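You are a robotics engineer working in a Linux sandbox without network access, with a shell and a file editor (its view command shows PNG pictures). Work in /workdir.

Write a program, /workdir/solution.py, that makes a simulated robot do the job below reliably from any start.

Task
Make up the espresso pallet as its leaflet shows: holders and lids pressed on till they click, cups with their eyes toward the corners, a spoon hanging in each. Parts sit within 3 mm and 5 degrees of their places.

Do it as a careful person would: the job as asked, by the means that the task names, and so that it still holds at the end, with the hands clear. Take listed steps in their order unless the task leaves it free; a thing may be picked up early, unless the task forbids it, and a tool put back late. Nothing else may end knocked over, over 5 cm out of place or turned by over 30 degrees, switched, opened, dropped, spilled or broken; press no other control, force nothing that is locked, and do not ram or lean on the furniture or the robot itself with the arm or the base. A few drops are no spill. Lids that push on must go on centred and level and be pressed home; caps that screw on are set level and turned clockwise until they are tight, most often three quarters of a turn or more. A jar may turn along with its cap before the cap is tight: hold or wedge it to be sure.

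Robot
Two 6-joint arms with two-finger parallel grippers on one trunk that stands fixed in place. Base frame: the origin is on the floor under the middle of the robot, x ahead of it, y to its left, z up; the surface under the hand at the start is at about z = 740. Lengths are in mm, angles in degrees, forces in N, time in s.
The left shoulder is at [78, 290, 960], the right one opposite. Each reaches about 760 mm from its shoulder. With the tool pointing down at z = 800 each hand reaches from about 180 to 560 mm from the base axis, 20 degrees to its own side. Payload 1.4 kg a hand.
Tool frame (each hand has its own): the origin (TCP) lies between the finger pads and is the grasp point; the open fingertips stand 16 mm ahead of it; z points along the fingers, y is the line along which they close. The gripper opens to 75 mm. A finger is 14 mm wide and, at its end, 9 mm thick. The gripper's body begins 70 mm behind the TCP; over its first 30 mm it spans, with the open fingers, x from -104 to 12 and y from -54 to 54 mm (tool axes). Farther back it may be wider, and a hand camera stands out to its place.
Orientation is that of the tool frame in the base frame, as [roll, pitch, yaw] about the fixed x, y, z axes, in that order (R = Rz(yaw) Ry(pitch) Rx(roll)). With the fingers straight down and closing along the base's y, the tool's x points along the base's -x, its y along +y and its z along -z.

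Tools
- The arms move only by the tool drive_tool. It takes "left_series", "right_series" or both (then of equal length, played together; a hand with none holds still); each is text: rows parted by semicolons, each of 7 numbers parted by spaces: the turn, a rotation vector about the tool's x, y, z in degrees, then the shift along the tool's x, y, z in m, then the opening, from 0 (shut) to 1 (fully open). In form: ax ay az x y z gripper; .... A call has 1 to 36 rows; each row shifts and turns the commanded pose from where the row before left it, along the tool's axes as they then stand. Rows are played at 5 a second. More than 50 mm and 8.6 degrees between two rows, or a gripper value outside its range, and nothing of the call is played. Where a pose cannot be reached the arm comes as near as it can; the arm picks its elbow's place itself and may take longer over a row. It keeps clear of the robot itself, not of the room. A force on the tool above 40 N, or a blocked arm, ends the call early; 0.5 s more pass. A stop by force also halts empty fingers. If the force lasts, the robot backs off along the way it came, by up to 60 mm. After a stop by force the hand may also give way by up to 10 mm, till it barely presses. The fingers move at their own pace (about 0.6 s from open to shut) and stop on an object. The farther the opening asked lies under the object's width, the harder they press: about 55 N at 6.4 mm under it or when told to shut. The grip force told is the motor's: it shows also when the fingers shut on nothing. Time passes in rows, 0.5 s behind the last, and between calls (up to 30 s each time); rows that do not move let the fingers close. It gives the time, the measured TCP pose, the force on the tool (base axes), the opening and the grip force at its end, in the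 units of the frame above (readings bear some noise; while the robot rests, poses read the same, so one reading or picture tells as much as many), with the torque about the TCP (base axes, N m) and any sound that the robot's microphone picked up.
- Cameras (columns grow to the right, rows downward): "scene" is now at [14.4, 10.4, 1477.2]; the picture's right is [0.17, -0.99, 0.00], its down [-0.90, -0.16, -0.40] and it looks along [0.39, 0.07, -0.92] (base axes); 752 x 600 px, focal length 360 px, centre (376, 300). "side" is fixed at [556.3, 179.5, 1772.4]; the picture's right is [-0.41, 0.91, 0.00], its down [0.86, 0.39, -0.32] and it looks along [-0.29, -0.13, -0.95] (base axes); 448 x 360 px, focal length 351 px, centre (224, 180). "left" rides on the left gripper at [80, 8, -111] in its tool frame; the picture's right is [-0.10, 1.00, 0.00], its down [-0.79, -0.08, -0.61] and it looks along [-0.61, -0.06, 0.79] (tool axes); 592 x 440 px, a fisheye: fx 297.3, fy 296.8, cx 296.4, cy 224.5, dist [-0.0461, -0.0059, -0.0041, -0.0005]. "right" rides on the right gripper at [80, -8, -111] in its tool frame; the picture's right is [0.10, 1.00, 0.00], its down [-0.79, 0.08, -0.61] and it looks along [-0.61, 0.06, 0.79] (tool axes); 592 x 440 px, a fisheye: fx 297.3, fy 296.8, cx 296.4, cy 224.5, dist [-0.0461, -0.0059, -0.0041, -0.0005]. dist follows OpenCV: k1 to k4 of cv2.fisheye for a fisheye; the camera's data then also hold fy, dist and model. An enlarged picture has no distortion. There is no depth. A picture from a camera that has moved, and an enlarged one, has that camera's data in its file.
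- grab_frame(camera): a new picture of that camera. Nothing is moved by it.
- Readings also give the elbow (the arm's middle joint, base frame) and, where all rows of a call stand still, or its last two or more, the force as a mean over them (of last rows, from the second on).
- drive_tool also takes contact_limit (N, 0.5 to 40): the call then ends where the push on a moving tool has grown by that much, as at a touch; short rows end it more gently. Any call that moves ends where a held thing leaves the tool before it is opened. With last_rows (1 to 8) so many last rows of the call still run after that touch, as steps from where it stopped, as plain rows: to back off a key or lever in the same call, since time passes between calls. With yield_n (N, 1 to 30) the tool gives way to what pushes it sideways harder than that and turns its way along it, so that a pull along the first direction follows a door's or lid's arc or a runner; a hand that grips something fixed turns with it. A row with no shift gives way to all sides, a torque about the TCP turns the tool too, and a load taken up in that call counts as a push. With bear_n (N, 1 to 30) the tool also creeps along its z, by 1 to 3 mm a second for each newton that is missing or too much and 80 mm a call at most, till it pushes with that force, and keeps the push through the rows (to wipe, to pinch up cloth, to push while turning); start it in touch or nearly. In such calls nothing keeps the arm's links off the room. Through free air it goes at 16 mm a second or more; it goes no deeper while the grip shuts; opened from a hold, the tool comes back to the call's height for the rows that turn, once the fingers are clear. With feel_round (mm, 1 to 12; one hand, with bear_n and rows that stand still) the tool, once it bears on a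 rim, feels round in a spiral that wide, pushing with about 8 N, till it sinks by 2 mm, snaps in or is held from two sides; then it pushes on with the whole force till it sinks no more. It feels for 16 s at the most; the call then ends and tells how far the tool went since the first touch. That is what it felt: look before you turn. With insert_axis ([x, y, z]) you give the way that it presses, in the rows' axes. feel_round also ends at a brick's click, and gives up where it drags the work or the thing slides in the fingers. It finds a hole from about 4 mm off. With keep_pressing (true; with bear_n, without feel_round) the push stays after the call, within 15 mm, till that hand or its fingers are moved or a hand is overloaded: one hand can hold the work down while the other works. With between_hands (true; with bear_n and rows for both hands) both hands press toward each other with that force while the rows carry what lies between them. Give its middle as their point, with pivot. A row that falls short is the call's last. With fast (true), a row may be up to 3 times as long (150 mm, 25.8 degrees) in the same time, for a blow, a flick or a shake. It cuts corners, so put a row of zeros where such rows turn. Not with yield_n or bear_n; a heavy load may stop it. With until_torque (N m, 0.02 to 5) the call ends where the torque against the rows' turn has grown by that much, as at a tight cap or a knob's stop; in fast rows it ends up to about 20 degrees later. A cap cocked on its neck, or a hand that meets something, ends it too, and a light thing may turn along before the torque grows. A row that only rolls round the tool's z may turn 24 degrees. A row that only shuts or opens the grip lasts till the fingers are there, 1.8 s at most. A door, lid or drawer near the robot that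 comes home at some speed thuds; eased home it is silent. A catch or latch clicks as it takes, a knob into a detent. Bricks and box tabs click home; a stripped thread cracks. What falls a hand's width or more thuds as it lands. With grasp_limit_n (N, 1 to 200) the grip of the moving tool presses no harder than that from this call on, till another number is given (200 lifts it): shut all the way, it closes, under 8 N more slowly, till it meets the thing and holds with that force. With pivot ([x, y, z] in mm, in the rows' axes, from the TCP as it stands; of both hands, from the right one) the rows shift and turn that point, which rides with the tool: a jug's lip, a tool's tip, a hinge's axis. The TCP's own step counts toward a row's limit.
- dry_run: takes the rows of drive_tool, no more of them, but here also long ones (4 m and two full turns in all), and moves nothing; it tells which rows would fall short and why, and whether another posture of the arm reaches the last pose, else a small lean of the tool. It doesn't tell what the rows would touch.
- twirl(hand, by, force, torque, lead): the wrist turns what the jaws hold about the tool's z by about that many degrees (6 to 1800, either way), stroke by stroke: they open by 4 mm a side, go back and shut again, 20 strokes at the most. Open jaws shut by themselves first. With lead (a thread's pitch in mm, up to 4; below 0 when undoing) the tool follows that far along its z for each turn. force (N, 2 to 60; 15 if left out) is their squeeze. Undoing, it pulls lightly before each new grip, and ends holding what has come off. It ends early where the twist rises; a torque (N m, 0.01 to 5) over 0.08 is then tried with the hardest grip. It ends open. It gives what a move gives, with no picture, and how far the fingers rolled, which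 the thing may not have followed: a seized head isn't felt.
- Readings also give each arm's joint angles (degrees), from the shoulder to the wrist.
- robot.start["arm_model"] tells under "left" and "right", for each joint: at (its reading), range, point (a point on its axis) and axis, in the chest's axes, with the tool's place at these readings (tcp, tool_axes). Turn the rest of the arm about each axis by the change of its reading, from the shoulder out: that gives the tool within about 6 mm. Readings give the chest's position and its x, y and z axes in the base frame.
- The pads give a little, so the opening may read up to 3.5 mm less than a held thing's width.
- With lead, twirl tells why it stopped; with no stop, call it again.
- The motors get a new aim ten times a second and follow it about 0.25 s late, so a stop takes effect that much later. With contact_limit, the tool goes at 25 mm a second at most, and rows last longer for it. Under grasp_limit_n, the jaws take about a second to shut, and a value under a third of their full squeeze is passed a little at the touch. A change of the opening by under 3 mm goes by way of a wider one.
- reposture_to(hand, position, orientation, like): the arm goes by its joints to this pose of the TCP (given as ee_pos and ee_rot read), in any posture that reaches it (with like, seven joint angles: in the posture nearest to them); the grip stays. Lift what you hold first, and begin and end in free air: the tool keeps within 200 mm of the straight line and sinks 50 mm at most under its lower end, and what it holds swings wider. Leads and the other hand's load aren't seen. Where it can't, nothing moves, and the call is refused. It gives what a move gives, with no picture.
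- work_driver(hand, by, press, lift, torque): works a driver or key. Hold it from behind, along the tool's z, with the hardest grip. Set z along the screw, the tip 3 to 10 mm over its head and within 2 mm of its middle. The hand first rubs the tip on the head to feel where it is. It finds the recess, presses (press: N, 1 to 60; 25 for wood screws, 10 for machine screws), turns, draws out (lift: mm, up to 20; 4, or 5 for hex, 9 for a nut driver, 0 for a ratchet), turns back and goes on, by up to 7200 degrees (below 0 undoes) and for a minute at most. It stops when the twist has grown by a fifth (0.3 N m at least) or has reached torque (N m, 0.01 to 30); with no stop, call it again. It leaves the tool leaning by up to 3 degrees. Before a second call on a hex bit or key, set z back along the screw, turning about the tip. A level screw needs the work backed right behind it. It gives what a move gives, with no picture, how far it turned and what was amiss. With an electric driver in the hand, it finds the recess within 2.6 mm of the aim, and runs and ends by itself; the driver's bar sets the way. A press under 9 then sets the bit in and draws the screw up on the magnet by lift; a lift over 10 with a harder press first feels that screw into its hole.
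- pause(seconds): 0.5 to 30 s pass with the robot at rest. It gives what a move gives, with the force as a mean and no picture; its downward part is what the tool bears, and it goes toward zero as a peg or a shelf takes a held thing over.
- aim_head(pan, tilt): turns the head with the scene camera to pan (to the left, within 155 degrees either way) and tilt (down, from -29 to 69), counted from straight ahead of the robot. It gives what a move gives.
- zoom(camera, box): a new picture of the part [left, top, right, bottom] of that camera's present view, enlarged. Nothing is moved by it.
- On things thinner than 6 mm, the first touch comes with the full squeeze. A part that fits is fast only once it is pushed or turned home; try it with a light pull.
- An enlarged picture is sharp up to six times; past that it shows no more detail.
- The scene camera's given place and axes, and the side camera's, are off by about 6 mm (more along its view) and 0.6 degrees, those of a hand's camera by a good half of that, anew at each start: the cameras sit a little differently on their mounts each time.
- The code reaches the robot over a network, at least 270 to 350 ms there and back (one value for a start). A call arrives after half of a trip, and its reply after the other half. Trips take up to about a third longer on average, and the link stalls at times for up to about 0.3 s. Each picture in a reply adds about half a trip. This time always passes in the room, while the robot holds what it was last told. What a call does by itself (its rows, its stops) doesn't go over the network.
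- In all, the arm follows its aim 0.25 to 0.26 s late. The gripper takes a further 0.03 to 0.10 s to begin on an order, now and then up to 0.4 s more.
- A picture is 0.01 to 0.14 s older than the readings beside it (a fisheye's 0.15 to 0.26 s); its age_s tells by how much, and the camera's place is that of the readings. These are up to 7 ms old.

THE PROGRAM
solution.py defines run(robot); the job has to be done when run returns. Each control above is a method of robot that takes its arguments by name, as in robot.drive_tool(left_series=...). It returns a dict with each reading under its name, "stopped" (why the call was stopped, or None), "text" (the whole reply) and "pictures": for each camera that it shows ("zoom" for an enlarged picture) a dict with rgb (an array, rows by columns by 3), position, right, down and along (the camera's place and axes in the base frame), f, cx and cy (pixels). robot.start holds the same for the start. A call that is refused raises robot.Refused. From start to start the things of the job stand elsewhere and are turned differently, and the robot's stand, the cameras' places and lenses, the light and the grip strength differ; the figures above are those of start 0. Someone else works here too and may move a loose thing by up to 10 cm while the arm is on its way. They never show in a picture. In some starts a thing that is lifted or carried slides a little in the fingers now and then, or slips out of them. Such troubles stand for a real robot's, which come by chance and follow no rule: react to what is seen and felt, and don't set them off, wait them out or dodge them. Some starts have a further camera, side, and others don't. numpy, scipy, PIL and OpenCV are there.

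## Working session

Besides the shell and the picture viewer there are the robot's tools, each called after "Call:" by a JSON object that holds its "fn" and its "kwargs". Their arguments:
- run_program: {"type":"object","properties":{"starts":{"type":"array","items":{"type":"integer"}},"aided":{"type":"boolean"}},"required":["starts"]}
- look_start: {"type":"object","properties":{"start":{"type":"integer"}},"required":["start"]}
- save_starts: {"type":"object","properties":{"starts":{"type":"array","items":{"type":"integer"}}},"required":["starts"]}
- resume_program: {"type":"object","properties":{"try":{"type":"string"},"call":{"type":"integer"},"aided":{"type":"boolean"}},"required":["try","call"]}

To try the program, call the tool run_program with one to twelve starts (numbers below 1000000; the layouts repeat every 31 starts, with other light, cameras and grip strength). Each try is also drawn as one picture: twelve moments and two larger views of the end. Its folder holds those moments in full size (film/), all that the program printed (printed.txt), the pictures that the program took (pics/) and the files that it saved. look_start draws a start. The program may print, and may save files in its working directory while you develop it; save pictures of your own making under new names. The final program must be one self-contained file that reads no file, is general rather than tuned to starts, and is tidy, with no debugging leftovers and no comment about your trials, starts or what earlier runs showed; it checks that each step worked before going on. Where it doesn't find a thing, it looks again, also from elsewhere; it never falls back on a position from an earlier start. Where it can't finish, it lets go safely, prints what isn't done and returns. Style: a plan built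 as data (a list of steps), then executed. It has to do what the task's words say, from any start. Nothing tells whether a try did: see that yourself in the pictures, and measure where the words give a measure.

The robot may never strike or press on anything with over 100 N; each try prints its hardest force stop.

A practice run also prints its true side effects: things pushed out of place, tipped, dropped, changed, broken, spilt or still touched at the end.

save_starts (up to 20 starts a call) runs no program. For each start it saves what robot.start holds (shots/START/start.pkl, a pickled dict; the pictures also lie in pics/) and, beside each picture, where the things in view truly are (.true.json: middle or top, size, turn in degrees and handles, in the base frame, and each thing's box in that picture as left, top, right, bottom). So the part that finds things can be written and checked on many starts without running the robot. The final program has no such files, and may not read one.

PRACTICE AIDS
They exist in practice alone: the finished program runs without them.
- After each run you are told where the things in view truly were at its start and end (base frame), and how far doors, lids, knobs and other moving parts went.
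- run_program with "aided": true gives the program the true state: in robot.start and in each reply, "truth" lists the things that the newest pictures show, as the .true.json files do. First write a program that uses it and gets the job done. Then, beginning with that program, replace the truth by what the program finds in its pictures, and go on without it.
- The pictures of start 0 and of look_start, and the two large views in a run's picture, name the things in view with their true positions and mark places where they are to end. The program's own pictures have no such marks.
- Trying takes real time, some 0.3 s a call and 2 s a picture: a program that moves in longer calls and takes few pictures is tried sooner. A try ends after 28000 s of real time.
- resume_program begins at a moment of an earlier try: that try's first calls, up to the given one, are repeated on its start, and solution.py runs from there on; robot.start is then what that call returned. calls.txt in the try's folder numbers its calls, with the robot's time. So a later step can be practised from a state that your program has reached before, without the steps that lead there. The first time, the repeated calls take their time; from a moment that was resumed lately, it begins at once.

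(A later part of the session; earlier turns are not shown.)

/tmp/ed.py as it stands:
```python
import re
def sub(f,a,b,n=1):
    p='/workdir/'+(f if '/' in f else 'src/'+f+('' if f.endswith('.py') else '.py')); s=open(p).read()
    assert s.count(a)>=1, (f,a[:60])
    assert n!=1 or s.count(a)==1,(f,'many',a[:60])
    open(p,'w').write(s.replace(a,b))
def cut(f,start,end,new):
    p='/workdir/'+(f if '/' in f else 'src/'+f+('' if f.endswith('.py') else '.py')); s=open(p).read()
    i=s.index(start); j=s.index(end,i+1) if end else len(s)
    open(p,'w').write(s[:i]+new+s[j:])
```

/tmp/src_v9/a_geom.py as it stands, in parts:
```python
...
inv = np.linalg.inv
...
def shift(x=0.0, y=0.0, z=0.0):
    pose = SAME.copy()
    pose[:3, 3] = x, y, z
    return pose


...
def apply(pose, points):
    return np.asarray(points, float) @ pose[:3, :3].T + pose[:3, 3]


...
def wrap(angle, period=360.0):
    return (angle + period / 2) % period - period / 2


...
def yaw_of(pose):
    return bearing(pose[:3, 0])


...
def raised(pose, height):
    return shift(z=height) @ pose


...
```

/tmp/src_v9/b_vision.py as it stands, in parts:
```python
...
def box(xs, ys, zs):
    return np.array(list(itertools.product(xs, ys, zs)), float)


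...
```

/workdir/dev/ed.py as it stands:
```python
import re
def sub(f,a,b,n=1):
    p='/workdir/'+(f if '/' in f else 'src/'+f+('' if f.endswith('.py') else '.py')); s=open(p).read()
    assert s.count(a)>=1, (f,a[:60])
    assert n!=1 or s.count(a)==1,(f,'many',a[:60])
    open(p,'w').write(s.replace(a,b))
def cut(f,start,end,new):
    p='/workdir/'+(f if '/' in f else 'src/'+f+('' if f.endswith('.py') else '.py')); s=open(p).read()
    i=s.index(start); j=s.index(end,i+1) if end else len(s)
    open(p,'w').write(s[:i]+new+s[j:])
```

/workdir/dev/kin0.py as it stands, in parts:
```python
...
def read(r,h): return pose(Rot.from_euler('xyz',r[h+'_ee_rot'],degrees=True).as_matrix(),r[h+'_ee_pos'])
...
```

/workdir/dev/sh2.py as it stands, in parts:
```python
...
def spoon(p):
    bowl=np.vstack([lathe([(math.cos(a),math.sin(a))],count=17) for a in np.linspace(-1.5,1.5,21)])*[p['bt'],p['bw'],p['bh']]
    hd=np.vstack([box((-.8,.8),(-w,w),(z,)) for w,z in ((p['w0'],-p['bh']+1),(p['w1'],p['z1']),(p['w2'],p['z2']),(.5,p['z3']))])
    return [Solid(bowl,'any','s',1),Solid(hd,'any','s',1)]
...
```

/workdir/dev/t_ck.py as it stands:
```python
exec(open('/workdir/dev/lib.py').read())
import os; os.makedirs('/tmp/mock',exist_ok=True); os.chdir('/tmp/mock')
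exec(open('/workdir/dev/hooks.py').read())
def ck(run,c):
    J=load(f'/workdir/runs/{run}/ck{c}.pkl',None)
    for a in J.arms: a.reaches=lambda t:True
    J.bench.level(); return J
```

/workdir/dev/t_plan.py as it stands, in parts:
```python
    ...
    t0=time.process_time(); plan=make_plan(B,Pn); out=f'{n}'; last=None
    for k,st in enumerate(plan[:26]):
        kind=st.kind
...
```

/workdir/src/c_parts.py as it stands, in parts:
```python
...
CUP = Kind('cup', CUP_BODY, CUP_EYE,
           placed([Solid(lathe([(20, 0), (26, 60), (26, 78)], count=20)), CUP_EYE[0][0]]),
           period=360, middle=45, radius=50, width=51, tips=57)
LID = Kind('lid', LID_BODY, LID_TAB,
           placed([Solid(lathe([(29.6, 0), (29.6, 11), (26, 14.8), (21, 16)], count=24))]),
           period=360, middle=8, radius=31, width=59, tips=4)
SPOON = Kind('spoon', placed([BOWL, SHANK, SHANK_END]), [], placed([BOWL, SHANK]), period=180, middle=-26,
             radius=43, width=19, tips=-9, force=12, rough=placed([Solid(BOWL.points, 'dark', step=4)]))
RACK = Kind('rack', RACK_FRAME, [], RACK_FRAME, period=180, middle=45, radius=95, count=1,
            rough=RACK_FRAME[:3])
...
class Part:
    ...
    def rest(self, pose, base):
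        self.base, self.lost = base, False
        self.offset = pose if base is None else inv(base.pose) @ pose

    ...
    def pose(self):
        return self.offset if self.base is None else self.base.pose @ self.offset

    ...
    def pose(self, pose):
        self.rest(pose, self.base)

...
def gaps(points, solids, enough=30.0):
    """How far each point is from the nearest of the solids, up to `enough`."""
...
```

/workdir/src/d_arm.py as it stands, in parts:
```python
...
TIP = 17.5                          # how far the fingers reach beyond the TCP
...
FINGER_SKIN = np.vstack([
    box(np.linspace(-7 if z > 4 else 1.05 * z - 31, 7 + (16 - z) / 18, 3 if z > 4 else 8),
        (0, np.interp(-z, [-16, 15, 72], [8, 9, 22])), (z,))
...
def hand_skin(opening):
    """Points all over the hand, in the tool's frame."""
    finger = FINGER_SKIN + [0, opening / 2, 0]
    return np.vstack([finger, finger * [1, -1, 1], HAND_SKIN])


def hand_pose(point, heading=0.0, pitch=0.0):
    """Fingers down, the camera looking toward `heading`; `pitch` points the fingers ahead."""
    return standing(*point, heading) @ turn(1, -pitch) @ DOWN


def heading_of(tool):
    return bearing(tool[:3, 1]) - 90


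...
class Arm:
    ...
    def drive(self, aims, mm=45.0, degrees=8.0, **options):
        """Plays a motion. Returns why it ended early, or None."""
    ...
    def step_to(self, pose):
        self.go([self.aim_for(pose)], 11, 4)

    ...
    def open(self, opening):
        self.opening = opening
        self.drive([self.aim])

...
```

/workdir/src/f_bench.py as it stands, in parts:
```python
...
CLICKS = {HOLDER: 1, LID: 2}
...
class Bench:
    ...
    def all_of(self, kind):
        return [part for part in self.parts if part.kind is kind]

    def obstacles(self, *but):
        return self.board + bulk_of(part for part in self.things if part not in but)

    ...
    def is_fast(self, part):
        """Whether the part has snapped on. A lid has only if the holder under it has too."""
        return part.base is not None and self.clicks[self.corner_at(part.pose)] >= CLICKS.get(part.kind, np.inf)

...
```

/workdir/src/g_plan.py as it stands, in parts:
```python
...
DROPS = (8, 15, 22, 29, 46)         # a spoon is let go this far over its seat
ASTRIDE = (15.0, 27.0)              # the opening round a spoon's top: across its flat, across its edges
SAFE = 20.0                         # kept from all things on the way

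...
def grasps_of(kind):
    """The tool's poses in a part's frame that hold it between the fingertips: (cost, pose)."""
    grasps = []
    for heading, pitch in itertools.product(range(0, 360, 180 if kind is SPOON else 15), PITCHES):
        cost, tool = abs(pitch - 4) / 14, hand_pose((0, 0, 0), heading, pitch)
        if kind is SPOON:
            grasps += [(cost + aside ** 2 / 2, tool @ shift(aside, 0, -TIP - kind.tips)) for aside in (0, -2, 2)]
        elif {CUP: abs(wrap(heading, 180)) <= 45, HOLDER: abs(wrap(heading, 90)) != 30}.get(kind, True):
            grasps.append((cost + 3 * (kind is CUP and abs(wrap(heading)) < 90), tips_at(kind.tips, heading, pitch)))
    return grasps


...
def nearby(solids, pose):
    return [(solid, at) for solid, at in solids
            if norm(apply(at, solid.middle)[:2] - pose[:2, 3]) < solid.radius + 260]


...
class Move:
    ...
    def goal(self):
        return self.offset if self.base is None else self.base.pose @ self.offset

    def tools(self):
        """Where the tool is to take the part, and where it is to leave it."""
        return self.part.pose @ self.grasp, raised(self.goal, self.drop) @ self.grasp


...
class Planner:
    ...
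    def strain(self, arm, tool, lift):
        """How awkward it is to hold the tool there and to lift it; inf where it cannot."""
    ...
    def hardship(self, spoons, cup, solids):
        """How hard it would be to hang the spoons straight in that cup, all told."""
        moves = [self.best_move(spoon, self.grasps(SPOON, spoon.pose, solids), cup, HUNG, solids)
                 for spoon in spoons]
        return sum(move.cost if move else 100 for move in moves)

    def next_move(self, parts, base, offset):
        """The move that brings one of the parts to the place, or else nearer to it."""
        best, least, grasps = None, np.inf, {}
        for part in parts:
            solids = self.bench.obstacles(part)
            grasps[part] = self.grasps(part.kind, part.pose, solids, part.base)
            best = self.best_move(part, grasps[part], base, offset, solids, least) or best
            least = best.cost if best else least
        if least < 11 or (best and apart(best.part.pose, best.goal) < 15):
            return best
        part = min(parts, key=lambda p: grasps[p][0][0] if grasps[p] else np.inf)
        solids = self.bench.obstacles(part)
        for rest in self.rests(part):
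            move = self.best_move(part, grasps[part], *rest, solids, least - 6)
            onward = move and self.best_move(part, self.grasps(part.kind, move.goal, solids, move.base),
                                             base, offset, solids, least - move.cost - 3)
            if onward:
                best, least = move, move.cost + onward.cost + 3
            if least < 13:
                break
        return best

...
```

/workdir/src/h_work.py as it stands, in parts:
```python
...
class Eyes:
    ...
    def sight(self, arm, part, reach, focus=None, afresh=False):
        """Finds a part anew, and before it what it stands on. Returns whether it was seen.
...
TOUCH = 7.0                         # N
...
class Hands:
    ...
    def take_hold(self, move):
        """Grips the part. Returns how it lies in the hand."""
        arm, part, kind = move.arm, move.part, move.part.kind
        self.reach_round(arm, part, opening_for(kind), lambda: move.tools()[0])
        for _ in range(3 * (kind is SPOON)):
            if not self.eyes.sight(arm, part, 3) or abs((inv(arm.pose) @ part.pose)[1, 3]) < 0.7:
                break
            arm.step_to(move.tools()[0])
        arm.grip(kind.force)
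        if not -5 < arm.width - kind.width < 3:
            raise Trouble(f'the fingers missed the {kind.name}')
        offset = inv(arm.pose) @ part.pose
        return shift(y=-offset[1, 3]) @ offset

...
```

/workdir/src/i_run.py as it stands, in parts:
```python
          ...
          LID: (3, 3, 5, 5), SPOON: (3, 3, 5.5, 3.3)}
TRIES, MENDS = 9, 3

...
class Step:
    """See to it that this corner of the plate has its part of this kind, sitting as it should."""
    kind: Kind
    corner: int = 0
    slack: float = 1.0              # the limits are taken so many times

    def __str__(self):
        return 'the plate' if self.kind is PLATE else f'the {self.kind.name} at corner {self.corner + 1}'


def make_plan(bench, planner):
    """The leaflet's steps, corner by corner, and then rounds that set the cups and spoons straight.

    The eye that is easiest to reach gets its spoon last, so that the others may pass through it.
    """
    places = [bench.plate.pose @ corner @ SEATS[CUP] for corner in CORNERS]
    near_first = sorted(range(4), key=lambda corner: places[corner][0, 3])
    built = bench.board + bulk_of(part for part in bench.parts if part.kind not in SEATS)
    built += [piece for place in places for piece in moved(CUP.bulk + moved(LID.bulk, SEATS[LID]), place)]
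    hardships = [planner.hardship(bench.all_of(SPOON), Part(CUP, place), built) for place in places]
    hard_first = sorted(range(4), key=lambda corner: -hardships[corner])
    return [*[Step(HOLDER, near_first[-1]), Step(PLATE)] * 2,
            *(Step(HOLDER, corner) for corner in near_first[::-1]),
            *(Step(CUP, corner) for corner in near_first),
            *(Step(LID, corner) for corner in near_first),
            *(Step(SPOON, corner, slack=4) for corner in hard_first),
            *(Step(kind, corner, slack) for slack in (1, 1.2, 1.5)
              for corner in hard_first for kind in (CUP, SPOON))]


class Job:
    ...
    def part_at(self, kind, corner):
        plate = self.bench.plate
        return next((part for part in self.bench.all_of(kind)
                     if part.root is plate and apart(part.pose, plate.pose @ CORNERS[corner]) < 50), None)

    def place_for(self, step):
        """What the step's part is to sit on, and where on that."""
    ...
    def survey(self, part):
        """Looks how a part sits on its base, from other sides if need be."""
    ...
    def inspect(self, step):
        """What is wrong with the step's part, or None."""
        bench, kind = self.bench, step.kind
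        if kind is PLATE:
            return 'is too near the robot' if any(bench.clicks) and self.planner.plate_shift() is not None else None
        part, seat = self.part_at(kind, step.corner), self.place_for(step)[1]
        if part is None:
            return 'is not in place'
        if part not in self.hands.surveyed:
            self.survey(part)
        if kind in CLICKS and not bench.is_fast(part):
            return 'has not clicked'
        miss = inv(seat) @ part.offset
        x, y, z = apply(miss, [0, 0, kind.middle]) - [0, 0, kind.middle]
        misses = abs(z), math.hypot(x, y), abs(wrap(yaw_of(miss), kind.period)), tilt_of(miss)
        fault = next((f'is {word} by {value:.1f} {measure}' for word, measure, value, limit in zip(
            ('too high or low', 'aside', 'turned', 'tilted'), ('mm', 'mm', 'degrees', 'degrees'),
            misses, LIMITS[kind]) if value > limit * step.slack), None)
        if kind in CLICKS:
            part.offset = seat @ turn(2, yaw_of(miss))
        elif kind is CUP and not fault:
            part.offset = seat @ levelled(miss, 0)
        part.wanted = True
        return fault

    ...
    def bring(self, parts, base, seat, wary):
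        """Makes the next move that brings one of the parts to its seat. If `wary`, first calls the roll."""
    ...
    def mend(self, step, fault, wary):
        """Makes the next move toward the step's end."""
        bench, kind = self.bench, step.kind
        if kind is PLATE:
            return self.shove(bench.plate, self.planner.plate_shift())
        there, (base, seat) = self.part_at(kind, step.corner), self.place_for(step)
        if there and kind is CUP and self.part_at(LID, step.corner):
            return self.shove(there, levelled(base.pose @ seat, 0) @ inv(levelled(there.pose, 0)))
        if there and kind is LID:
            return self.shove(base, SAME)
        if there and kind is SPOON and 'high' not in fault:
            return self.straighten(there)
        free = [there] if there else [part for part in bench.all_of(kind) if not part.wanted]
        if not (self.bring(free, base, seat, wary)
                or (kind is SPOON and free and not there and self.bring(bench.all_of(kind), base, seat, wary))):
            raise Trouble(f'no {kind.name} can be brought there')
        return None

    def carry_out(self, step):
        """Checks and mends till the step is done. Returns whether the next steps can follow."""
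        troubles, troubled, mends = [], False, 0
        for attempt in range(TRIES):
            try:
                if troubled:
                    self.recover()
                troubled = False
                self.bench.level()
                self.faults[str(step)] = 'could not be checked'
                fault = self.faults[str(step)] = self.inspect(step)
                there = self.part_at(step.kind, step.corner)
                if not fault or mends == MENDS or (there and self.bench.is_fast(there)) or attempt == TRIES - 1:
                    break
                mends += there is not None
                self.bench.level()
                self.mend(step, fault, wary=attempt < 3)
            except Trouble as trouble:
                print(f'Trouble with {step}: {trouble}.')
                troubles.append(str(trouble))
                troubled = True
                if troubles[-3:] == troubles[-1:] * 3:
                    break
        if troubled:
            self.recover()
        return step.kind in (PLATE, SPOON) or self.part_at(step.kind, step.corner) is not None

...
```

```bash
cd /workdir; export OMP_NUM_THREADS=1 OPENBLAS_NUM_THREADS=1; grep -n "====\|!!\|####" runs/024_start13/log.txt | cut -c1-210 | sed -n 1,90p
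```

```text
9:[47] #### checkpoint 0 the holder at corner 1
10:[47] choose ==== move left holder [341.4 -62.5] h-15 p8 -> [434.3 141.7 767. ] H-105 base plate drop 0 cost 3.1 t168.3 cpu74 
31:[80] #### checkpoint 1 the plate
32:[80] #### checkpoint 2 the holder at corner 1
33:[80] #### checkpoint 3 the plate
34:[80] #### checkpoint 4 the holder at corner 1
35:[80] #### checkpoint 5 the holder at corner 2
36:[80] choose ==== move right holder [522.8 -201.1] h15 p16 -> [429.8 53.4 767. ] H15 base plate drop 0 cost 3.7 t239.9 cpu87 
58:[118] #### checkpoint 6 the holder at corner 3
59:[118] choose ==== move right holder [466.9 -92.8] h-15 p16 -> [349.2 148.2 767. ] H75 base plate drop 0 cost 4.0 t311.0 cpu98 
82:[153] #### checkpoint 7 the holder at corner 4
83:[153] choose ==== move right holder [338.9 -231.9] h-15 p-0 -> [343.9 62.7 767. ] H-15 base plate drop 0 cost 3.1 t373.8 cpu111 
100:[179] #### checkpoint 8 the cup at corner 4
101:[179] choose ==== move left cup [350.7 244. ] h-165 p8 -> [345. 59. 772.] H60 base plate drop 0 cost 2.6 t426.0 cpu123 
118:[208] #### checkpoint 9 the cup at corner 3
119:[208] choose ==== move left cup [457.4 271.9] h150 p8 -> [346.2 143.1 772. ] H-75 base plate drop 0 cost 2.4 t497.3 cpu137 
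136:[236] #### checkpoint 10 the cup at corner 2
137:[236] choose ==== move left cup [365.9 339.3] h135 p-16 -> [428.8 53.1 772. ] H90 base plate drop 0 cost 6.1 t556.5 cpu149 
163:[275] #### checkpoint 11 the cup at corner 1
164:[275] choose ==== move left cup [496.3 362.3] h-150 p8 -> [432.6 138.7 772. ] H-105 base plate drop 0 cost 2.6 t638.2 cpu167 
181:[301] #### checkpoint 12 the lid at corner 4
182:[301] choose ==== move left lid [558.9 179.4] h150 p8 -> [343.9 58.5 839.5] H150 base cup drop 0 cost 3.6 t695.2 cpu180 
208:[338] #### checkpoint 13 the lid at corner 3
209:[338] choose ==== move left lid [587.3 271.4] h-150 p-0 -> [349.6 142.6 839.5] H-150 base cup drop 0 cost 3.9 t764.0 cpu194 
235:[376] #### checkpoint 14 the lid at corner 2
236:[376] choose ==== move left lid [617. 364.7] h-60 p24 -> [429. 51.8 839.5] H-60 base cup drop 0 cost 4.8 t840.9 cpu207 
260:[413] #### checkpoint 15 the lid at corner 1
261:[413] choose ==== move left lid [571.9 90.8] h-90 p-8 -> [436.3 137.9 839.5] H-90 base cup drop 0 cost 8.1 t908.7 cpu219 
285:[458] #### checkpoint 16 the spoon at corner 2
286:[458] choose ==== move right spoon [596.6 -107.1] h0 p31 -> [317.8 34. 850. ] H-180 base cup drop 15 cost 7.3 t992.1 cpu231 
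332:[525] choose ==== move left spoon [314.2 34.4] h0 p16 -> [453.8 28.4 849.3] H-0 base cup drop 8 cost 12.1 t1094.5 cpu250 
375:[589] #### checkpoint 17 the spoon at corner 1
376:[589] choose ==== move right spoon [599.2 -69.5] h0 p38 -> [314.1 33.6 850.5] H-180 base cup drop 15 cost 7.5 t1202.4 cpu265 
418:[648] choose ==== move left spoon [314.2 33.7] h0 p8 -> [461.7 168.8 849.7] H0 base cup drop 8 cost 8.7 t1290.8 cpu280 
461:[708] #### checkpoint 18 the spoon at corner 3
462:[708] choose ==== move left spoon [600.2 -29.7] h0 p49 -> [324.6 171.7 849.7] H180 base cup drop 15 cost 9.1 t1389.3 cpu296 
504:[768] #### checkpoint 19 the spoon at corner 4
505:[768] choose ==== None 
506:[768] choose ==== move left spoon [321.9 173.2] h0 p8 -> [316. 30.4 851. ] H-180 base cup drop 15 cost 6.1 t1484.8 cpu314 
552:[831] #### checkpoint 20 the cup at corner 2
557:[836] choose ==== shove left lid [428.9 53.6] h15 p8 -> [429.7 56.5 842.3] H-33 base None drop 0 cost 2.5 t1600.2 cpu337 
569:[859] #### checkpoint 21 the spoon at corner 2
575:[863] #### checkpoint 22 the cup at corner 1
579:[867] #### checkpoint 23 the spoon at corner 1
584:[871] #### checkpoint 24 the cup at corner 3
588:[874] #### checkpoint 25 the spoon at corner 3
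589:[874] choose ==== None 
590:[874] choose ==== move left spoon [314.9 31.3] h0 p8 -> [324.2 171.9 849.4] H180 base cup drop 8 cost 7.6 t1693.6 cpu355 
637:[938] choose ==== straddle left spoon [323. 173.4] h-90 p8 -> [324.3 171.7 849.5] H-90 base cup drop 0 cost 3.2 t1793.0 cpu375 
659:[960] #### checkpoint 26 the cup at corner 4
663:[963] #### checkpoint 27 the spoon at corner 4
664:[963] choose ==== None 
665:[963] choose ==== move left spoon [322.5 170.6] h0 p8 -> [312.7 31.4 849.4] H-180 base cup drop 8 cost 7.5 t1844.7 cpu390 
708:[1022] #### checkpoint 28 the cup at corner 2
712:[1026] #### checkpoint 29 the spoon at corner 2
718:[1030] #### checkpoint 30 the cup at corner 1
722:[1034] #### checkpoint 31 the spoon at corner 1
728:[1038] #### checkpoint 32 the cup at corner 3
732:[1041] #### checkpoint 33 the spoon at corner 3
733:[1041] choose ==== None 
734:[1041] choose ==== move left spoon [314.1 31.5] h0 p8 -> [324.3 172.9 849.4] H180 base cup drop 15 cost 6.6 t1995.8 cpu426 
777:[1100] #### checkpoint 34 the cup at corner 4
781:[1103] #### checkpoint 35 the spoon at corner 4
782:[1103] choose ==== None 
783:[1103] choose ==== move left spoon [323. 172.2] h0 p8 -> [314.3 30.3 849.4] H-180 base cup drop 15 cost 6.8 t2098.2 cpu446 
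826:[1161] #### checkpoint 36 the cup at corner 2
830:[1165] #### checkpoint 37 the spoon at corner 2
836:[1169] #### checkpoint 38 the cup at corner 1
840:[1173] #### checkpoint 39 the spoon at corner 1
846:[1177] #### checkpoint 40 the cup at corner 3
850:[1180] #### checkpoint 41 the spoon at corner 3
851:[1180] choose ==== None 
852:[1180] choose ==== move left spoon [315.6 31.6] h0 p8 -> [324.1 173.2 849.4] H180 base cup drop 8 cost 7.8 t2244.5 cpu479 
902:[1251] choose ==== straddle left spoon [321.9 174.5] h-90 p8 -> [323.4 172.5 849.4] H-90 base cup drop 0 cost 3.5 t2350.8 cpu498 
920:[1269] #### checkpoint 42 the cup at corner 4
924:[1272] #### checkpoint 43 the spoon at corner 4
925:[1272] choose ==== None 
926:[1272] choose ==== move left spoon [322.1 171.4] h0 p8 -> [313.9 32. 849.4] H-180 base cup drop 8 cost 7.8 t2393.6 cpu509 
949:[1302] !! Trouble with the spoon at corner 4: the spoon does not come out of the cup.
950:[1306] choose ==== move left spoon [323.2 173.2] h0 p8 -> [315. 33.4 849.4] H-180 base cup drop 15 cost 9.6 t2452.9 cpu519 
998:[1372] choose ==== straddle left spoon [312.8 28.7] h90 p8 -> [314.7 30.2 850. ] H90 base cup drop 0 cost 3.2 t2556.1 cpu542 
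1023:[1400] !! The pallet is made up.
```

View /workdir/runs/024_start13/film.png

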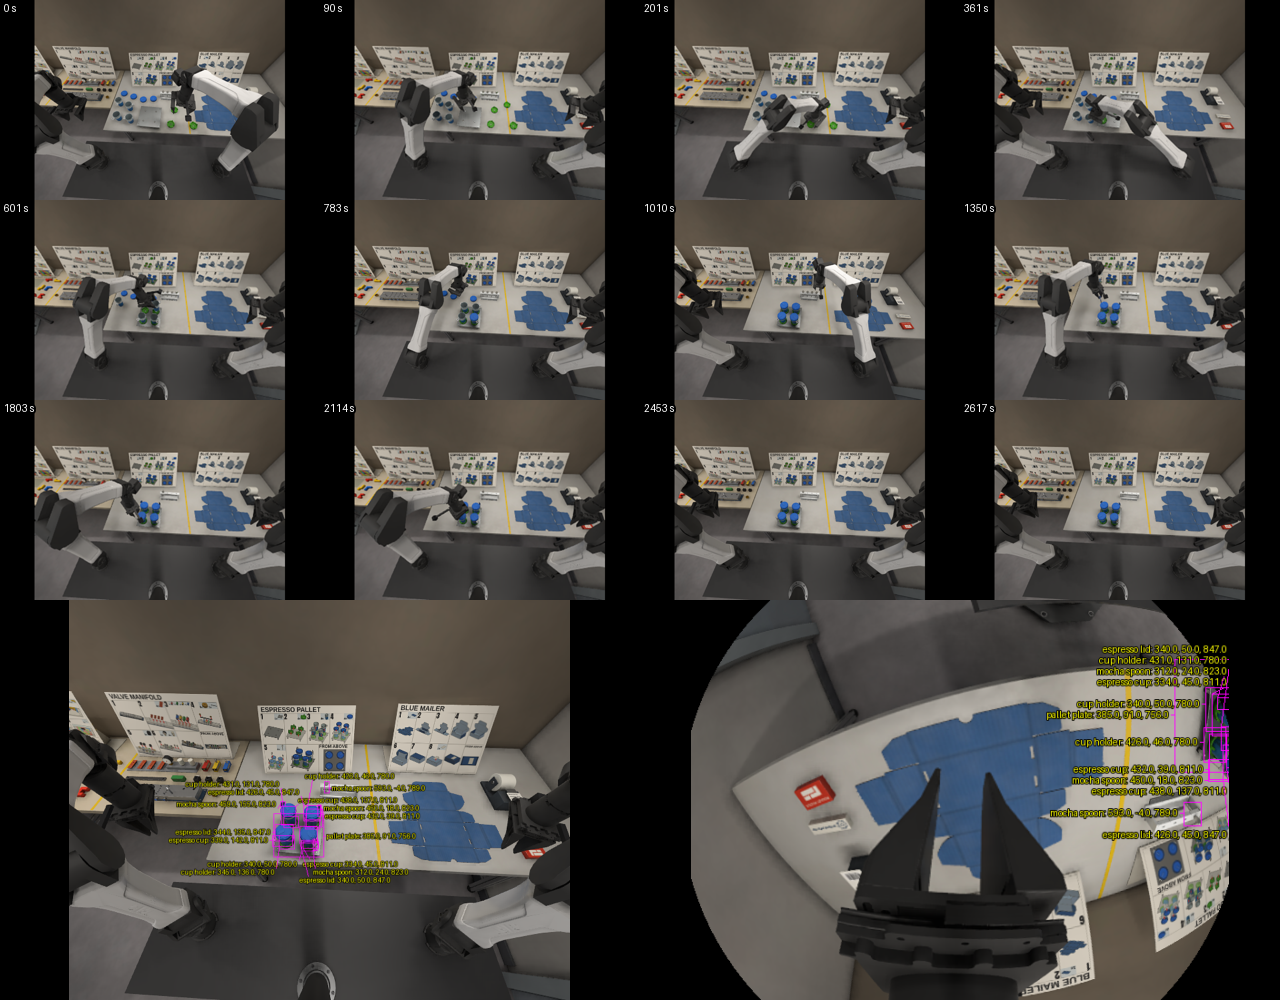

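```bash
cd /workdir; export OMP_NUM_THREADS=1 OPENBLAS_NUM_THREADS=1; cat > /tmp/t1.py <<'E'
exec(open('/workdir/dev/t_ck.py').read())
P=builtins.print
J=ck('024_start13',768); B=J.bench; Pn=J.planner
sp=[p for p in B.all_of(SPOON) if p.base.kind is RACK][0]
P(sp.pose[:3,3],yaw_of(sp.pose))
solids=nearby(B.obstacles(sp),sp.pose)
for arm in J.arms:
  for yaw in (-20,-10,0,6,10,15,20):
    row=[]
    for pitch in (24,31,38,41,45,49,53):
        tool=sp.pose@hand_pose((0,0,0),yaw,pitch)@shift(0,0,-TIP+9)
        s=Pn.strain(arm,tool,82)
        g=gaps(apply(tool,hand_skin(28)),solids,30.)
        skin=hand_skin(28)
        row.append(f'p{pitch}:{s:4.1f}/{g[skin[:,2]<-25].min():4.0f}/{g[skin[:,2]>-25].min():3.1f}')
    P(arm.name,yaw,*row)
E
python3 /tmp/t1.py; sed -n 332,350p runs/024_start13/log.txt | cut -c1-200; sed -n 926,949p runs/024_start13/log.txt | cut -c1-200
```

```text
[600.2   2.8 815.3] -1.7139408898453086
left -20 p24: inf/  11/2.3 p31: inf/  -0/2.0 p38: 1.0/  -3/1.9 p41: 0.7/  -5/2.0 p45: 0.5/  -7/2.0 p49: 0.4/ -15/2.2 p53: 0.4/ -17/2.4
left -10 p24: inf/  13/2.3 p31: inf/   4/2.0 p38: 1.4/  -3/1.9 p41: 0.8/  -6/2.0 p45: 0.5/  -8/2.0 p49: 0.4/ -15/2.2 p53: 0.4/ -20/2.4
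left 0 p24: inf/  13/2.3 p31: inf/   2/2.0 p38: inf/  -3/1.9 p41: 1.1/  -4/2.0 p45: 0.7/  -7/2.0 p49: 0.5/  -7/2.2 p53: 0.4/  -6/2.4
left 6 p24: inf/  12/2.3 p31: inf/   5/2.0 p38: inf/  -0/1.9 p41: 2.4/  -1/2.0 p45: 0.8/   2/2.0 p49: 0.6/   0/2.2 p53: 0.5/  -0/2.4
left 10 p24: inf/  18/2.3 p31: inf/  12/2.0 p38: inf/   8/1.9 p41: inf/   8/2.0 p45: 1.1/   8/2.0 p49: 0.7/   9/2.2 p53: 0.5/   9/2.4
left 15 p24: inf/  27/2.3 p31: inf/  20/2.0 p38: inf/  21/1.9 p41: inf/  20/2.0 p45: 3.0/  20/2.0 p49: 0.9/  20/2.2 p53: 0.6/  20/2.4
left 20 p24: inf/  30/2.3 p31: inf/  30/2.0 p38: inf/  30/1.9 p41: inf/  30/2.0 p45: inf/  30/2.0 p49: 2.2/  29/2.2 p53: 0.9/  30/2.4
right -20 p24: inf/  11/2.3 p31: inf/  -0/2.0 p38: inf/  -3/1.9 p41: inf/  -5/2.0 p45: inf/  -7/2.0 p49: inf/ -15/2.2 p53: 2.6/ -17/2.4
right -10 p24: inf/  13/2.3 p31: inf/   4/2.0 p38: inf/  -3/1.9 p41: inf/  -6/2.0 p45: 4.7/  -8/2.0 p49: 0.9/ -15/2.2 p53: 0.6/ -20/2.4
right 0 p24: inf/  13/2.3 p31: inf/   2/2.0 p38: inf/  -3/1.9 p41: 3.2/  -4/2.0 p45: 0.8/  -7/2.0 p49: 0.6/  -7/2.2 p53: 0.5/  -6/2.4
right 6 p24: inf/  12/2.3 p31: inf/   5/2.0 p38: inf/  -0/1.9 p41: 1.3/  -1/2.0 p45: 0.7/   2/2.0 p49: 0.5/   0/2.2 p53: 0.4/  -0/2.4
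right 10 p24: inf/  18/2.3 p31: inf/  12/2.0 p38: inf/   8/1.9 p41: 1.0/   8/2.0 p45: 0.6/   8/2.0 p49: 0.5/   9/2.2 p53: 0.4/   9/2.4
right 15 p24: inf/  27/2.3 p31: inf/  20/2.0 p38: 2.4/  21/1.9 p41: 0.9/  20/2.0 p45: 0.6/  20/2.0 p49: 0.5/  20/2.2 p53: 0.4/  20/2.4
right 20 p24: inf/  30/2.3 p31: inf/  30/2.0 p38: 1.7/  30/1.9 p41: 0.8/  30/2.0 p45: 0.5/  30/2.0 p49: 0.4/  29/2.2 p53: 0.4/  30/2.4
[525] choose ==== move left spoon [314.2 34.4] h0 p16 -> [453.8 28.4 849.3] H-0 base cup drop 8 cost 12.1 t1094.5 cpu250 
[530] refit plate True [388.4 99.8 769. ] y-2.7 t0.7 d[0.1 -2.2 2. -0.2] 0.79/517 0.78/513 0.77/913
[531] refit cup True [343. 58.9 775.7] y-138.4 t0.5 d[-0.4 -0.3 0.1 -0.1] 0.65/68 0.92/46 0.68/186
[532] refit spoon True [313.9 33.3 853.3] y41.2 t6.1 d[-0. 0.2 0.3 0.2] 0.99/87 0.99/87
[534] refit plate True [388. 99.4 768.6] y-2.8 t0.7 d[-0.4 -0.4 -0.4 -0.1] 0.78/481 0.75/825
[535] refit cup True [342.3 58.3 775.4] y-138.5 t0.5 d[-0.3 -0.3 0.1 -0.1] 0.58/49 0.94/49 0.65/160
[536] refit spoon True [313.1 32.8 852.9] y41.2 t6.2 d[0.1 0.1 -0. 0.2] 0.96/91 0.96/91
[538] refit plate True [387.6 98.5 768.7] y-3.0 t0.8 d[-0.5 -0.9 0.1 -0.2] 0.78/425 0.75/739
[539] refit cup True [341.8 57.4 775.7] y-138.6 t0.6 d[0. -0.1 0.1 0.1] 0.61/37 0.92/49 0.67/147
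[540] refit spoon True [312.3 32. 853. ] y41.3 t6.2 d[-0. 0. -0.2 0.2] 0.93/95 0.94/95
[541]  drive {'grasp_limit_n': 12} F [1.3, -1.6, 1.8] z 859.7 w 17.9  
[542] sight_load spoon True w17.9 t6.3 d[-0.3 0. -0.2 -0.1 -0. 0. ] 0.96/71 0.95/70
[544] stays cup True 0.89/98
[545] sight_load spoon True w17.9 t0.6 d[0. 0. 0.1 0. -0. -0. ] 0.96/101 0.95/100
[548] refit plate True [390.3 97.7 769.1] y-2.5 t0.8 d[2.8 -0.8 0.4 0.5] 0.79/174 0.80/177 0.79/302
[549] refit cup True [431. 51.4 774.5] y-47.6 t0.9 d[-0.1 -0. -0. -0. ] 0.92/85 0.39/14 0.83/187
[550] sight_load spoon True w17.9 t1.2 d[-0.1 0. 0.1 -0. -0.2 0. ] 0.98/103 0.97/102
[553] refit plate True [390. 97.1 769.3] y-2.5 t0.8 d[-0.4 -0.6 0.2 -0. ] 0.81/201 0.84/324
[554] refit cup True [430.6 50.8 774.7] y-47.7 t0.9 d[0. -0. 0. -0.] 0.87/80 1.00/14 0.93/175
[1272] choose ==== move left spoon [322.1 171.4] h0 p8 -> [313.9 32. 849.4] H-180 base cup drop 8 cost 7.8 t2393.6 cpu509 
[1274] refit plate True [388.9 99.9 767.6] y-2.3 t0.4 d[1.9 2.3 0.6 0.4] 0.81/399 0.81/401 0.77/708
[1275] refit cup True [347.8 144.9 773.1] y130.7 t0.4 d[-0.1 -0.1 0.1 -0.5] 0.82/83 0.96/54 0.75/209
[1276] refit spoon True [324.2 173.4 850.4] y-49.6 t2.5 d[0.1 0.2 0. 0. ] 0.95/76 0.94/75
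[1279] refit plate True [388.7 99.8 767.5] y-2.3 t0.5 d[-0.2 -0.1 -0.1 0. ] 0.76/337 0.74/619
[1280] refit cup False [347.6 144.9 773. ] y130.7 t0.5 d[0. 0. 0. 0.] 0.47/20
[1281] refit spoon True [324. 173.5 850. ] y-49.5 t2.6 d[-0.1 0.1 -0.3 0. ] 0.90/78 0.93/81
[1284] refit plate True [387.7 98.6 766.8] y-2.8 t0.7 d[-0.9 -1.2 -0.6 -0.4] 0.72/293 0.73/560
[1285] refit cup False [347. 144. 772.2] y130.3 t0.8 d[0. 0. 0. 0.] 0.33/13
[1286] refit spoon True [323.9 173.1 849.1] y-49.8 t2.8 d[0. -0.1 -0.1 0.2] 0.92/83 0.91/82
[1287]  drive  F [0.2, -0.1, 10.4] z 857.3 w 28.2  
[1288] refit plate True [388.3 99. 766.5] y-2.7 t0.7 d[0.5 0.4 -0.4 0.1] 0.73/293 0.71/546
[1289] refit cup False [347.4 144.3 771.7] y130.4 t1.0 d[0. 0. 0. -0.] 0.21/8
[1290] refit spoon True [324.3 173.7 848.3] y-49.5 t2.7 d[0.1 0. -0.2 0.2] 0.83/73 0.91/80
[1291]  drive  F [-0.6, 0.2, 14.8] z 856.8 w 28.2  
[1292] refit plate True [388.2 98.9 766.2] y-2.8 t0.9 d[-0.1 -0.1 -0.3 -0.1] 0.71/284 0.66/507
[1293] refit cup False [347.4 144.3 771.3] y130.3 t1.2 d[0. 0. 0. -0.] 0.25/10
[1294] refit spoon True [324.3 174. 847.6] y-49.5 t2.8 d[-0. 0.1 -0.2 0.2] 0.60/54 0.63/56
[1295]  drive  F [-0.7, 0.1, 17.5] z 856.1 w 28.2  ['heard: pop']
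[1296]  drive {'grasp_limit_n': 12} F [-0.2, 1.0, 16.1] z 856.5 w 18.6  
[1297] sight_load spoon True w18.6 t12.9 d[1.6 -0.4 0.8 9.9 1.3 -1.4] SLID 0.48/32 0.38/25 0.15/10 0.74/52
[1299] stays cup False 0.24/19
[1300]  drive {'contact_limit': 20} F [2.7, -1.2, 5.1] z 860.1 w 18.3  ['heard: snap']
[1302] !! Trouble with the spoon at corner 4: the spoon does not come out of the cup.
```

```bash
cd /workdir; cp -r src /tmp/src_v10; export OMP_NUM_THREADS=1 OPENBLAS_NUM_THREADS=1; cat > /tmp/e1.py <<'E'
exec(open('/workdir/dev/ed.py').read())
sub('d_arm',"""    box(np.linspace(-7 if z > 4 else 1.05 * z - 31, 7 + (16 - z) / 18, 3 if z > 4 else 8),""",
"""    box(np.linspace(min(-7, 0.84 * z - 18) if z > 4 else 1.05 * z - 31, 7 + (16 - z) / 18, 3 if z > 4 else 8),""")
sub('g_plan',"""ASTRIDE = (15.0""","""PINCHES = ((0, 0, 0, 0), (2, -2, 0, 0), (2, 2, 0, 0), (1.5, 0, 2.5, 0), (3, 2, 2.5, 0),     # of a spoon: cost, aside,
           (14, 0, 0, 13), (14, 0, 0, -13), (22, 0, 0, 22), (22, 0, 0, -22))                # higher, askew
ASTRIDE = (15.0""")
sub('g_plan',"""        cost, tool = abs(pitch - 4) / 14, hand_pose((0, 0, 0), heading, pitch)
        if kind is SPOON:
            grasps += [(cost + aside ** 2 / 2, tool @ shift(aside, 0, -TIP - kind.tips)) for aside in (0, -2, 2)]
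""","""        cost = abs(pitch - 4) / 14
        if kind is SPOON:
            grasps += [(cost + extra, hand_pose((0, 0, 0), heading + askew, pitch)
                        @ shift(aside, 0, -TIP - kind.tips - higher)) for extra, aside, higher, askew in PINCHES]
""")
sub('h_work',"""        for _ in range(3 * (kind is SPOON)):
            if not self.eyes.sight(arm, part, 3) or abs((inv(arm.pose) @ part.pose)[1, 3]) < 0.7:
                break
            arm.step_to(move.tools()[0])
""","""        for _ in range(3 * (kind is SPOON)):
            if arm.push > TOUCH:
                arm.drive([raised(arm.aim, 2.5)] * 2)
            aside = (inv(arm.pose) @ part.pose)[1, 3] if self.eyes.sight(arm, part, 3) else 0
            if abs(aside) < 0.7:
                break
            arm.drive([arm.aim @ shift(y=aside)] * 2)
""")
sub('i_run',"""    slack: float = 1.0              # the limits are taken so many times
""","""    slack: float = 1.0              # the limits are taken so many times
    mends: int = 3                  # how often a part that is there may be set right; with 0 it is only checked
""")
sub('i_run',"TRIES, MENDS = 9, 3","TRIES = 9")
sub('i_run',"mends == MENDS","mends == step.mends")
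sub('i_run',"""            *(Step(kind, corner, slack) for slack in (1, 1.2, 1.5)
              for corner in hard_first for kind in (CUP, SPOON))]""","""            *(Step(kind, corner, slack, mends) for slack, mends in ((1, 3), (1.2, 3), (1.4, 2), (1.5, 0))
              for corner in hard_first for kind in (LID, CUP, SPOON))]""")
sub('i_run',"""        if part not in self.hands.surveyed:
            self.survey(part)
        if kind in CLICKS and""","""        if part not in self.hands.surveyed and not (kind is LID and part.wanted and bench.is_fast(part)):
            self.survey(part)
        if kind in CLICKS and""")
sub('i_run',"""        if not (self.bring(free, base, seat, wary)
                or (kind is SPOON and free and not there and self.bring(bench.all_of(kind), base, seat, wary))):
""","""        if not (self.bring(free, base, seat, wary)
                or (kind is SPOON and not there and self.bring(self.planner.replaceable(free), base, seat, wary))):
""")
sub('g_plan',"""    def next_move(self""","""    def replaceable(self, free):
        \"\"\"The hung spoons whose eye one of the free spoons could get to.\"\"\"
        return [spoon for spoon in self.bench.all_of(SPOON) if spoon not in free
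                and self.hardship(free, spoon.base, self.bench.obstacles(spoon, *free)) < OUT_OF_REACH * len(free)]

    def next_move(self""")
sub('g_plan',"move.cost if move else 100 for","move.cost if move else OUT_OF_REACH for")
sub('g_plan',"SAFE = 20.0 ","OUT_OF_REACH = 100                  # the cost of a move that cannot be made\nSAFE = 20.0 ")
E
python3 /tmp/e1.py; cat > /tmp/t1.py <<'E'
exec(open('/workdir/dev/t_ck.py').read())
P=builtins.print
def hp(g): return f"h{wrap(heading_of(g)):.0f} p{math.degrees(-math.asin(g[2,0])):.0f} tip{apply(g,[0,0,TIP])}"
for run,c in (('024_start13',768),('024_start13',458),('024_start13',589),('024_start13',708)):
    J=ck(run,c); B=J.bench; Pn=J.planner; st=J.plan[J.index]; t0=time.process_time()
    for _ in range(3):
        if J.part_at(SPOON,st.corner): break
        base,off=J.place_for(st); m=Pn.next_move([p for p in B.all_of(SPOON) if not p.wanted],base,off)
        P(c,st.corner,m and (m.arm.name,m.part.pose[:2,3],hp(m.grasp),m.goal[:2,3],m.drop,round(m.cost,1)),round(time.process_time()-t0,1))
        if not m: break
        m.part.rest(m.goal,m.base)
E
python3 /tmp/t1.py
```

```text
768 3 ('right', array([600.2,   2.8]), 'h13 p45 tip[ 6.2  1.4 -6.4]', array([316. ,  30.4]), 15, np.float64(22.2)) 0.2
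458 1 ('right', array([ 596.6, -107.1]), 'h0 p31 tip[ 4.6  0.  -7.7]', array([317.8,  34. ]), 15, np.float64(7.3)) 1.6
458 1 ('left', array([317.8,  34. ]), 'h0 p16 tip[ 0.6  0.  -9.2]', array([455.6,  25.7]), 8, np.float64(14.8)) 3.1
589 0 ('right', array([599.2, -69.5]), 'h0 p38 tip[ 5.5  0.  -7.1]', array([314.1,  33.6]), 15, np.float64(7.5)) 2.0
589 0 ('left', array([314.1,  33.6]), 'h-180 p-0 tip[ 0.  0. -9.]', array([460.6, 166.6]), 8, np.float64(10.4)) 3.2
708 2 ('left', array([600.2, -29.7]), 'h0 p49 tip[ 6.8  0.  -5.9]', array([324.6, 171.7]), 15, np.float64(9.1)) 0.5
```

```bash
cd /workdir; export OMP_NUM_THREADS=1 OPENBLAS_NUM_THREADS=1; sed -i 's/for k,st in enumerate(plan\[:26\])/for k,st in enumerate([s for i,s in enumerate(plan) if i<20 or s.kind is not LID][:28])/; s/k<19/k<21/; s/k<18/k<20/; s/k>=18/k>=20/' dev/t_plan.py; (python3 dev/t_plan.py 0 5 1 4 3 7 > /tmp/plan_a.txt 2>&1 &) ; grep -n ">>>>\|!!" runs/024_start14/log.txt | cut -c1-190 | sed -n 14,80p; cat dev/show2.py
```

```text
381:[692] survey >>>> spoon [0.4 0.1 -0.1 0.8 1.3 0. ] az45 c2 truth [] [] 0.95/38
420:[758] survey >>>> spoon [-0.9 -0.4 -0. 0.6 -3.2 0.3] az-45 c2 truth [] [] 0.64/27
468:[826] survey >>>> spoon [-1.9 0.6 -0.2 -0.6 -3.7 1.5] az49 c2 truth [] [] 0.80/32
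517:[894] survey >>>> spoon [-2.2 -0.1 -0.4 0.4 -6.6 -0. ] az41 c2 truth [] [] 0.88/35
560:[961] survey >>>> spoon [-2.4 -0.6 1.4 -4.6 -7.1 -0.2] az47 c2 truth [] [] 0.91/41
607:[1028] survey >>>> spoon [-0.4 -0.1 -0.6 -4. -2. -0. ] az47 c2 truth [] [] 0.77/30
611:[1031] survey >>>> cup [1.3 0.2 1.7 -1. -0.9 -2.8] az-40 c2 truth [] [] 0.80/233
612:[1031] inspect >>>> FAULT the cup at corner 2 is turned by 2.7 degrees 
627:[1055] survey >>>> cup [0.6 1.1 1.3 -0.7 -1.2 -1.9] az-47 c2 truth [] [] 0.70/208
633:[1059] survey >>>> spoon [-0.7 -0.7 -0.1 1.1 -1.3 -0.2] az-48 c2 truth [] [] 0.63/26
637:[1064] survey >>>> cup [0.3 -0.4 0.5 0.1 0.5 1.3] az44 c2 truth [] [] 0.82/241
642:[1068] survey >>>> spoon [-2.4 0. -0.4 0.7 -7. -0.6] az44 c2 truth [] [] 0.92/36
643:[1068] inspect >>>> FAULT the spoon at corner 3 is tilted by 7.0 degrees 
665:[1090] straighten >>>> ax0 n22 from [7. 0.7] [] to [0.5 -0.2] [] cup [] 
670:[1094] survey >>>> spoon [0.3 -0.4 0.3 0.8 0.3 -0.1] az42 c2 truth [] [] 0.93/39
674:[1097] survey >>>> cup [1.5 1.9 1.5 -0.4 0. -0.8] az48 c2 truth [] [] 0.81/243
680:[1101] survey >>>> spoon [-2. 1. 0.1 -5.4 -6.5 -0.7] az47 c2 truth [] [] 0.90/38
681:[1101] inspect >>>> FAULT the spoon at corner 1 is tilted by 8.4 degrees 
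696:[1116] straighten >>>> ax0 n15 from [-6.4 5.4] [] to [1.1 2.6] [] cup [] 
701:[1120] survey >>>> spoon [0.8 0.9 -0. -5.3 2.7 -0. ] az45 c2 truth [] [] 0.97/38
702:[1120] inspect >>>> FAULT the spoon at corner 1 is tilted by 5.9 degrees 
725:[1144] straighten >>>> ax0 n24 from [2.7 5.3] [] to [2.5 6.4] [] cup [] 
730:[1148] survey >>>> spoon [0.9 0.2 0.4 -4.5 2.2 -4.9] az59 c2 truth [] [] 0.79/30
731:[1148] inspect >>>> FAULT the spoon at corner 1 is tilted by 5.0 degrees 
744:[1161] straighten >>>> ax0 n13 from [2.4 4.4] [] to [1.4 9.1] [] cup [] 
749:[1165] survey >>>> spoon [0.9 0.3 0.3 -4.8 2.2 -4.6] az59 c2 truth [] [] 0.76/29
750:[1165] inspect >>>> FAULT the spoon at corner 1 is tilted by 5.3 degrees 
754:[1168] survey >>>> cup [0.8 -0.7 2.6 -0.8 -0.3 0.9] az-49 c2 truth [] [] 0.77/230
760:[1172] survey >>>> spoon [-1.7 0.5 -0. -4.8 -4.4 3.3] az-49 c2 truth [] [] 0.77/30
761:[1172] inspect >>>> FAULT the spoon at corner 4 is tilted by 6.5 degrees 
782:[1193] straighten >>>> ax0 n21 from [4.5 -4.7] [] to [-0.8 -3.8] [] cup [] 
787:[1197] survey >>>> spoon [0.9 1.2 0.4 -5.4 2.2 0.5] az-47 c2 truth [] [] 0.90/38
788:[1197] inspect >>>> FAULT the spoon at corner 4 is tilted by 5.8 degrees 
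816:[1227] straighten >>>> ax1 n30 from [-2.1 -5.4] [] to [-3. 2.8] [] cup [] 
821:[1231] survey >>>> spoon [1. -0.9 0.2 3. 3.3 -2.7] az46 c2 truth [] [] 0.88/36
822:[1231] inspect >>>> FAULT the spoon at corner 4 is tilted by 4.4 degrees 
839:[1250] straighten >>>> ax0 n19 from [-3.2 3. ] [] to [0.3 2.7] [] cup [] 
844:[1254] survey >>>> spoon [-1.1 -0.2 -0.1 1.3 -1.8 -1. ] az48 c2 truth [] [] 0.93/38
850:[1260] survey >>>> cup [0.9 0.5 3.2 1.3 0.3 -1.7] az-10 c2 truth [] [] 0.58/175
856:[1264] survey >>>> spoon [0.5 0.2 -0.1 0.2 -0.1 0.7] az-40 c2 truth [] [] 0.86/36
860:[1268] survey >>>> cup [0.2 -0.1 1.9 -0.7 0.8 2.8] az43 c2 truth [] [] 0.82/241
866:[1272] survey >>>> spoon [0.1 -0.5 0.5 1.9 -1.1 0.9] az42 c2 truth [] [] 1.00/41
870:[1275] survey >>>> cup [1.7 1.8 1.8 -0.1 0.1 -1. ] az47 c2 truth [] [] 0.85/257
876:[1279] survey >>>> spoon [0.6 0.9 0.2 -5.2 2. -0.6] az47 c2 truth [] [] 0.95/37
877:[1279] inspect >>>> FAULT the spoon at corner 1 is tilted by 5.6 degrees 
893:[1295] straighten >>>> ax0 n16 from [2.1 5.2] [] to [1.9 2.6] [] cup [] 
898:[1299] survey >>>> spoon [1.1 0.8 -0.1 -5. 3.9 -0.5] az43 c2 truth [] [] 1.00/39
899:[1299] inspect >>>> FAULT the spoon at corner 1 is tilted by 6.3 degrees 
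923:[1326] straighten >>>> ax0 n27 from [3.9 5. ] [] to [-0.6 3.5] [] cup [] 
928:[1330] survey >>>> spoon [0.5 0.9 -0. -4.8 1.2 0.1] az43 c2 truth [] [] 0.95/37
929:[1330] inspect >>>> FAULT the spoon at corner 1 is tilted by 4.9 degrees 
931:[1330] inspect >>>> FAULT the spoon at corner 1 is tilted by 4.9 degrees 
935:[1334] survey >>>> cup [-0.4 0.3 -0.2 -0.1 1.2 1.7] az-50 c2 truth [] [] 0.77/228
941:[1338] survey >>>> spoon [-1. -0.3 -0.5 0.9 -1.5 1.3] az-51 c2 truth [] [] 0.95/38
945:[1342] survey >>>> cup [0.2 1.3 1.5 1.2 0.7 -1.9] az-47 c2 truth [] [] 0.67/200
951:[1346] survey >>>> spoon [0.4 0.6 0.1 -0.4 -0.8 1.1] az-49 c2 truth [] [] 0.52/22
955:[1351] survey >>>> cup [-0.1 0.1 0.5 0. 0.4 3.4] az42 c2 truth [] [] 0.82/241
961:[1355] survey >>>> spoon [0.1 -0.4 0.3 0.3 -0.5 -0.1] az43 c2 truth [] [] 0.95/39
965:[1358] survey >>>> cup [1.7 0.9 2.2 0. -0.3 -1.5] az47 c2 truth [] [] 0.83/248
969:[1358] >>>> JOB DONE [] 2892 []
970:[1361] !! The pallet is made up.
exec(open('/workdir/dev/ov.py').read())
r=sys.argv[1]; ims=[]; 
for a in sys.argv[2:]:
    s,c=a.split('/'); raw=c.endswith('r'); c=int(c.rstrip('r')); run=f'{r}_start{s}'
    ims.append(cv2.imread(run_pics(run)[c])[:,:,::-1] if raw else overlay(run,c))
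mont(ims,'/tmp/m.png',3,0.95,sys.argv[2:])
```

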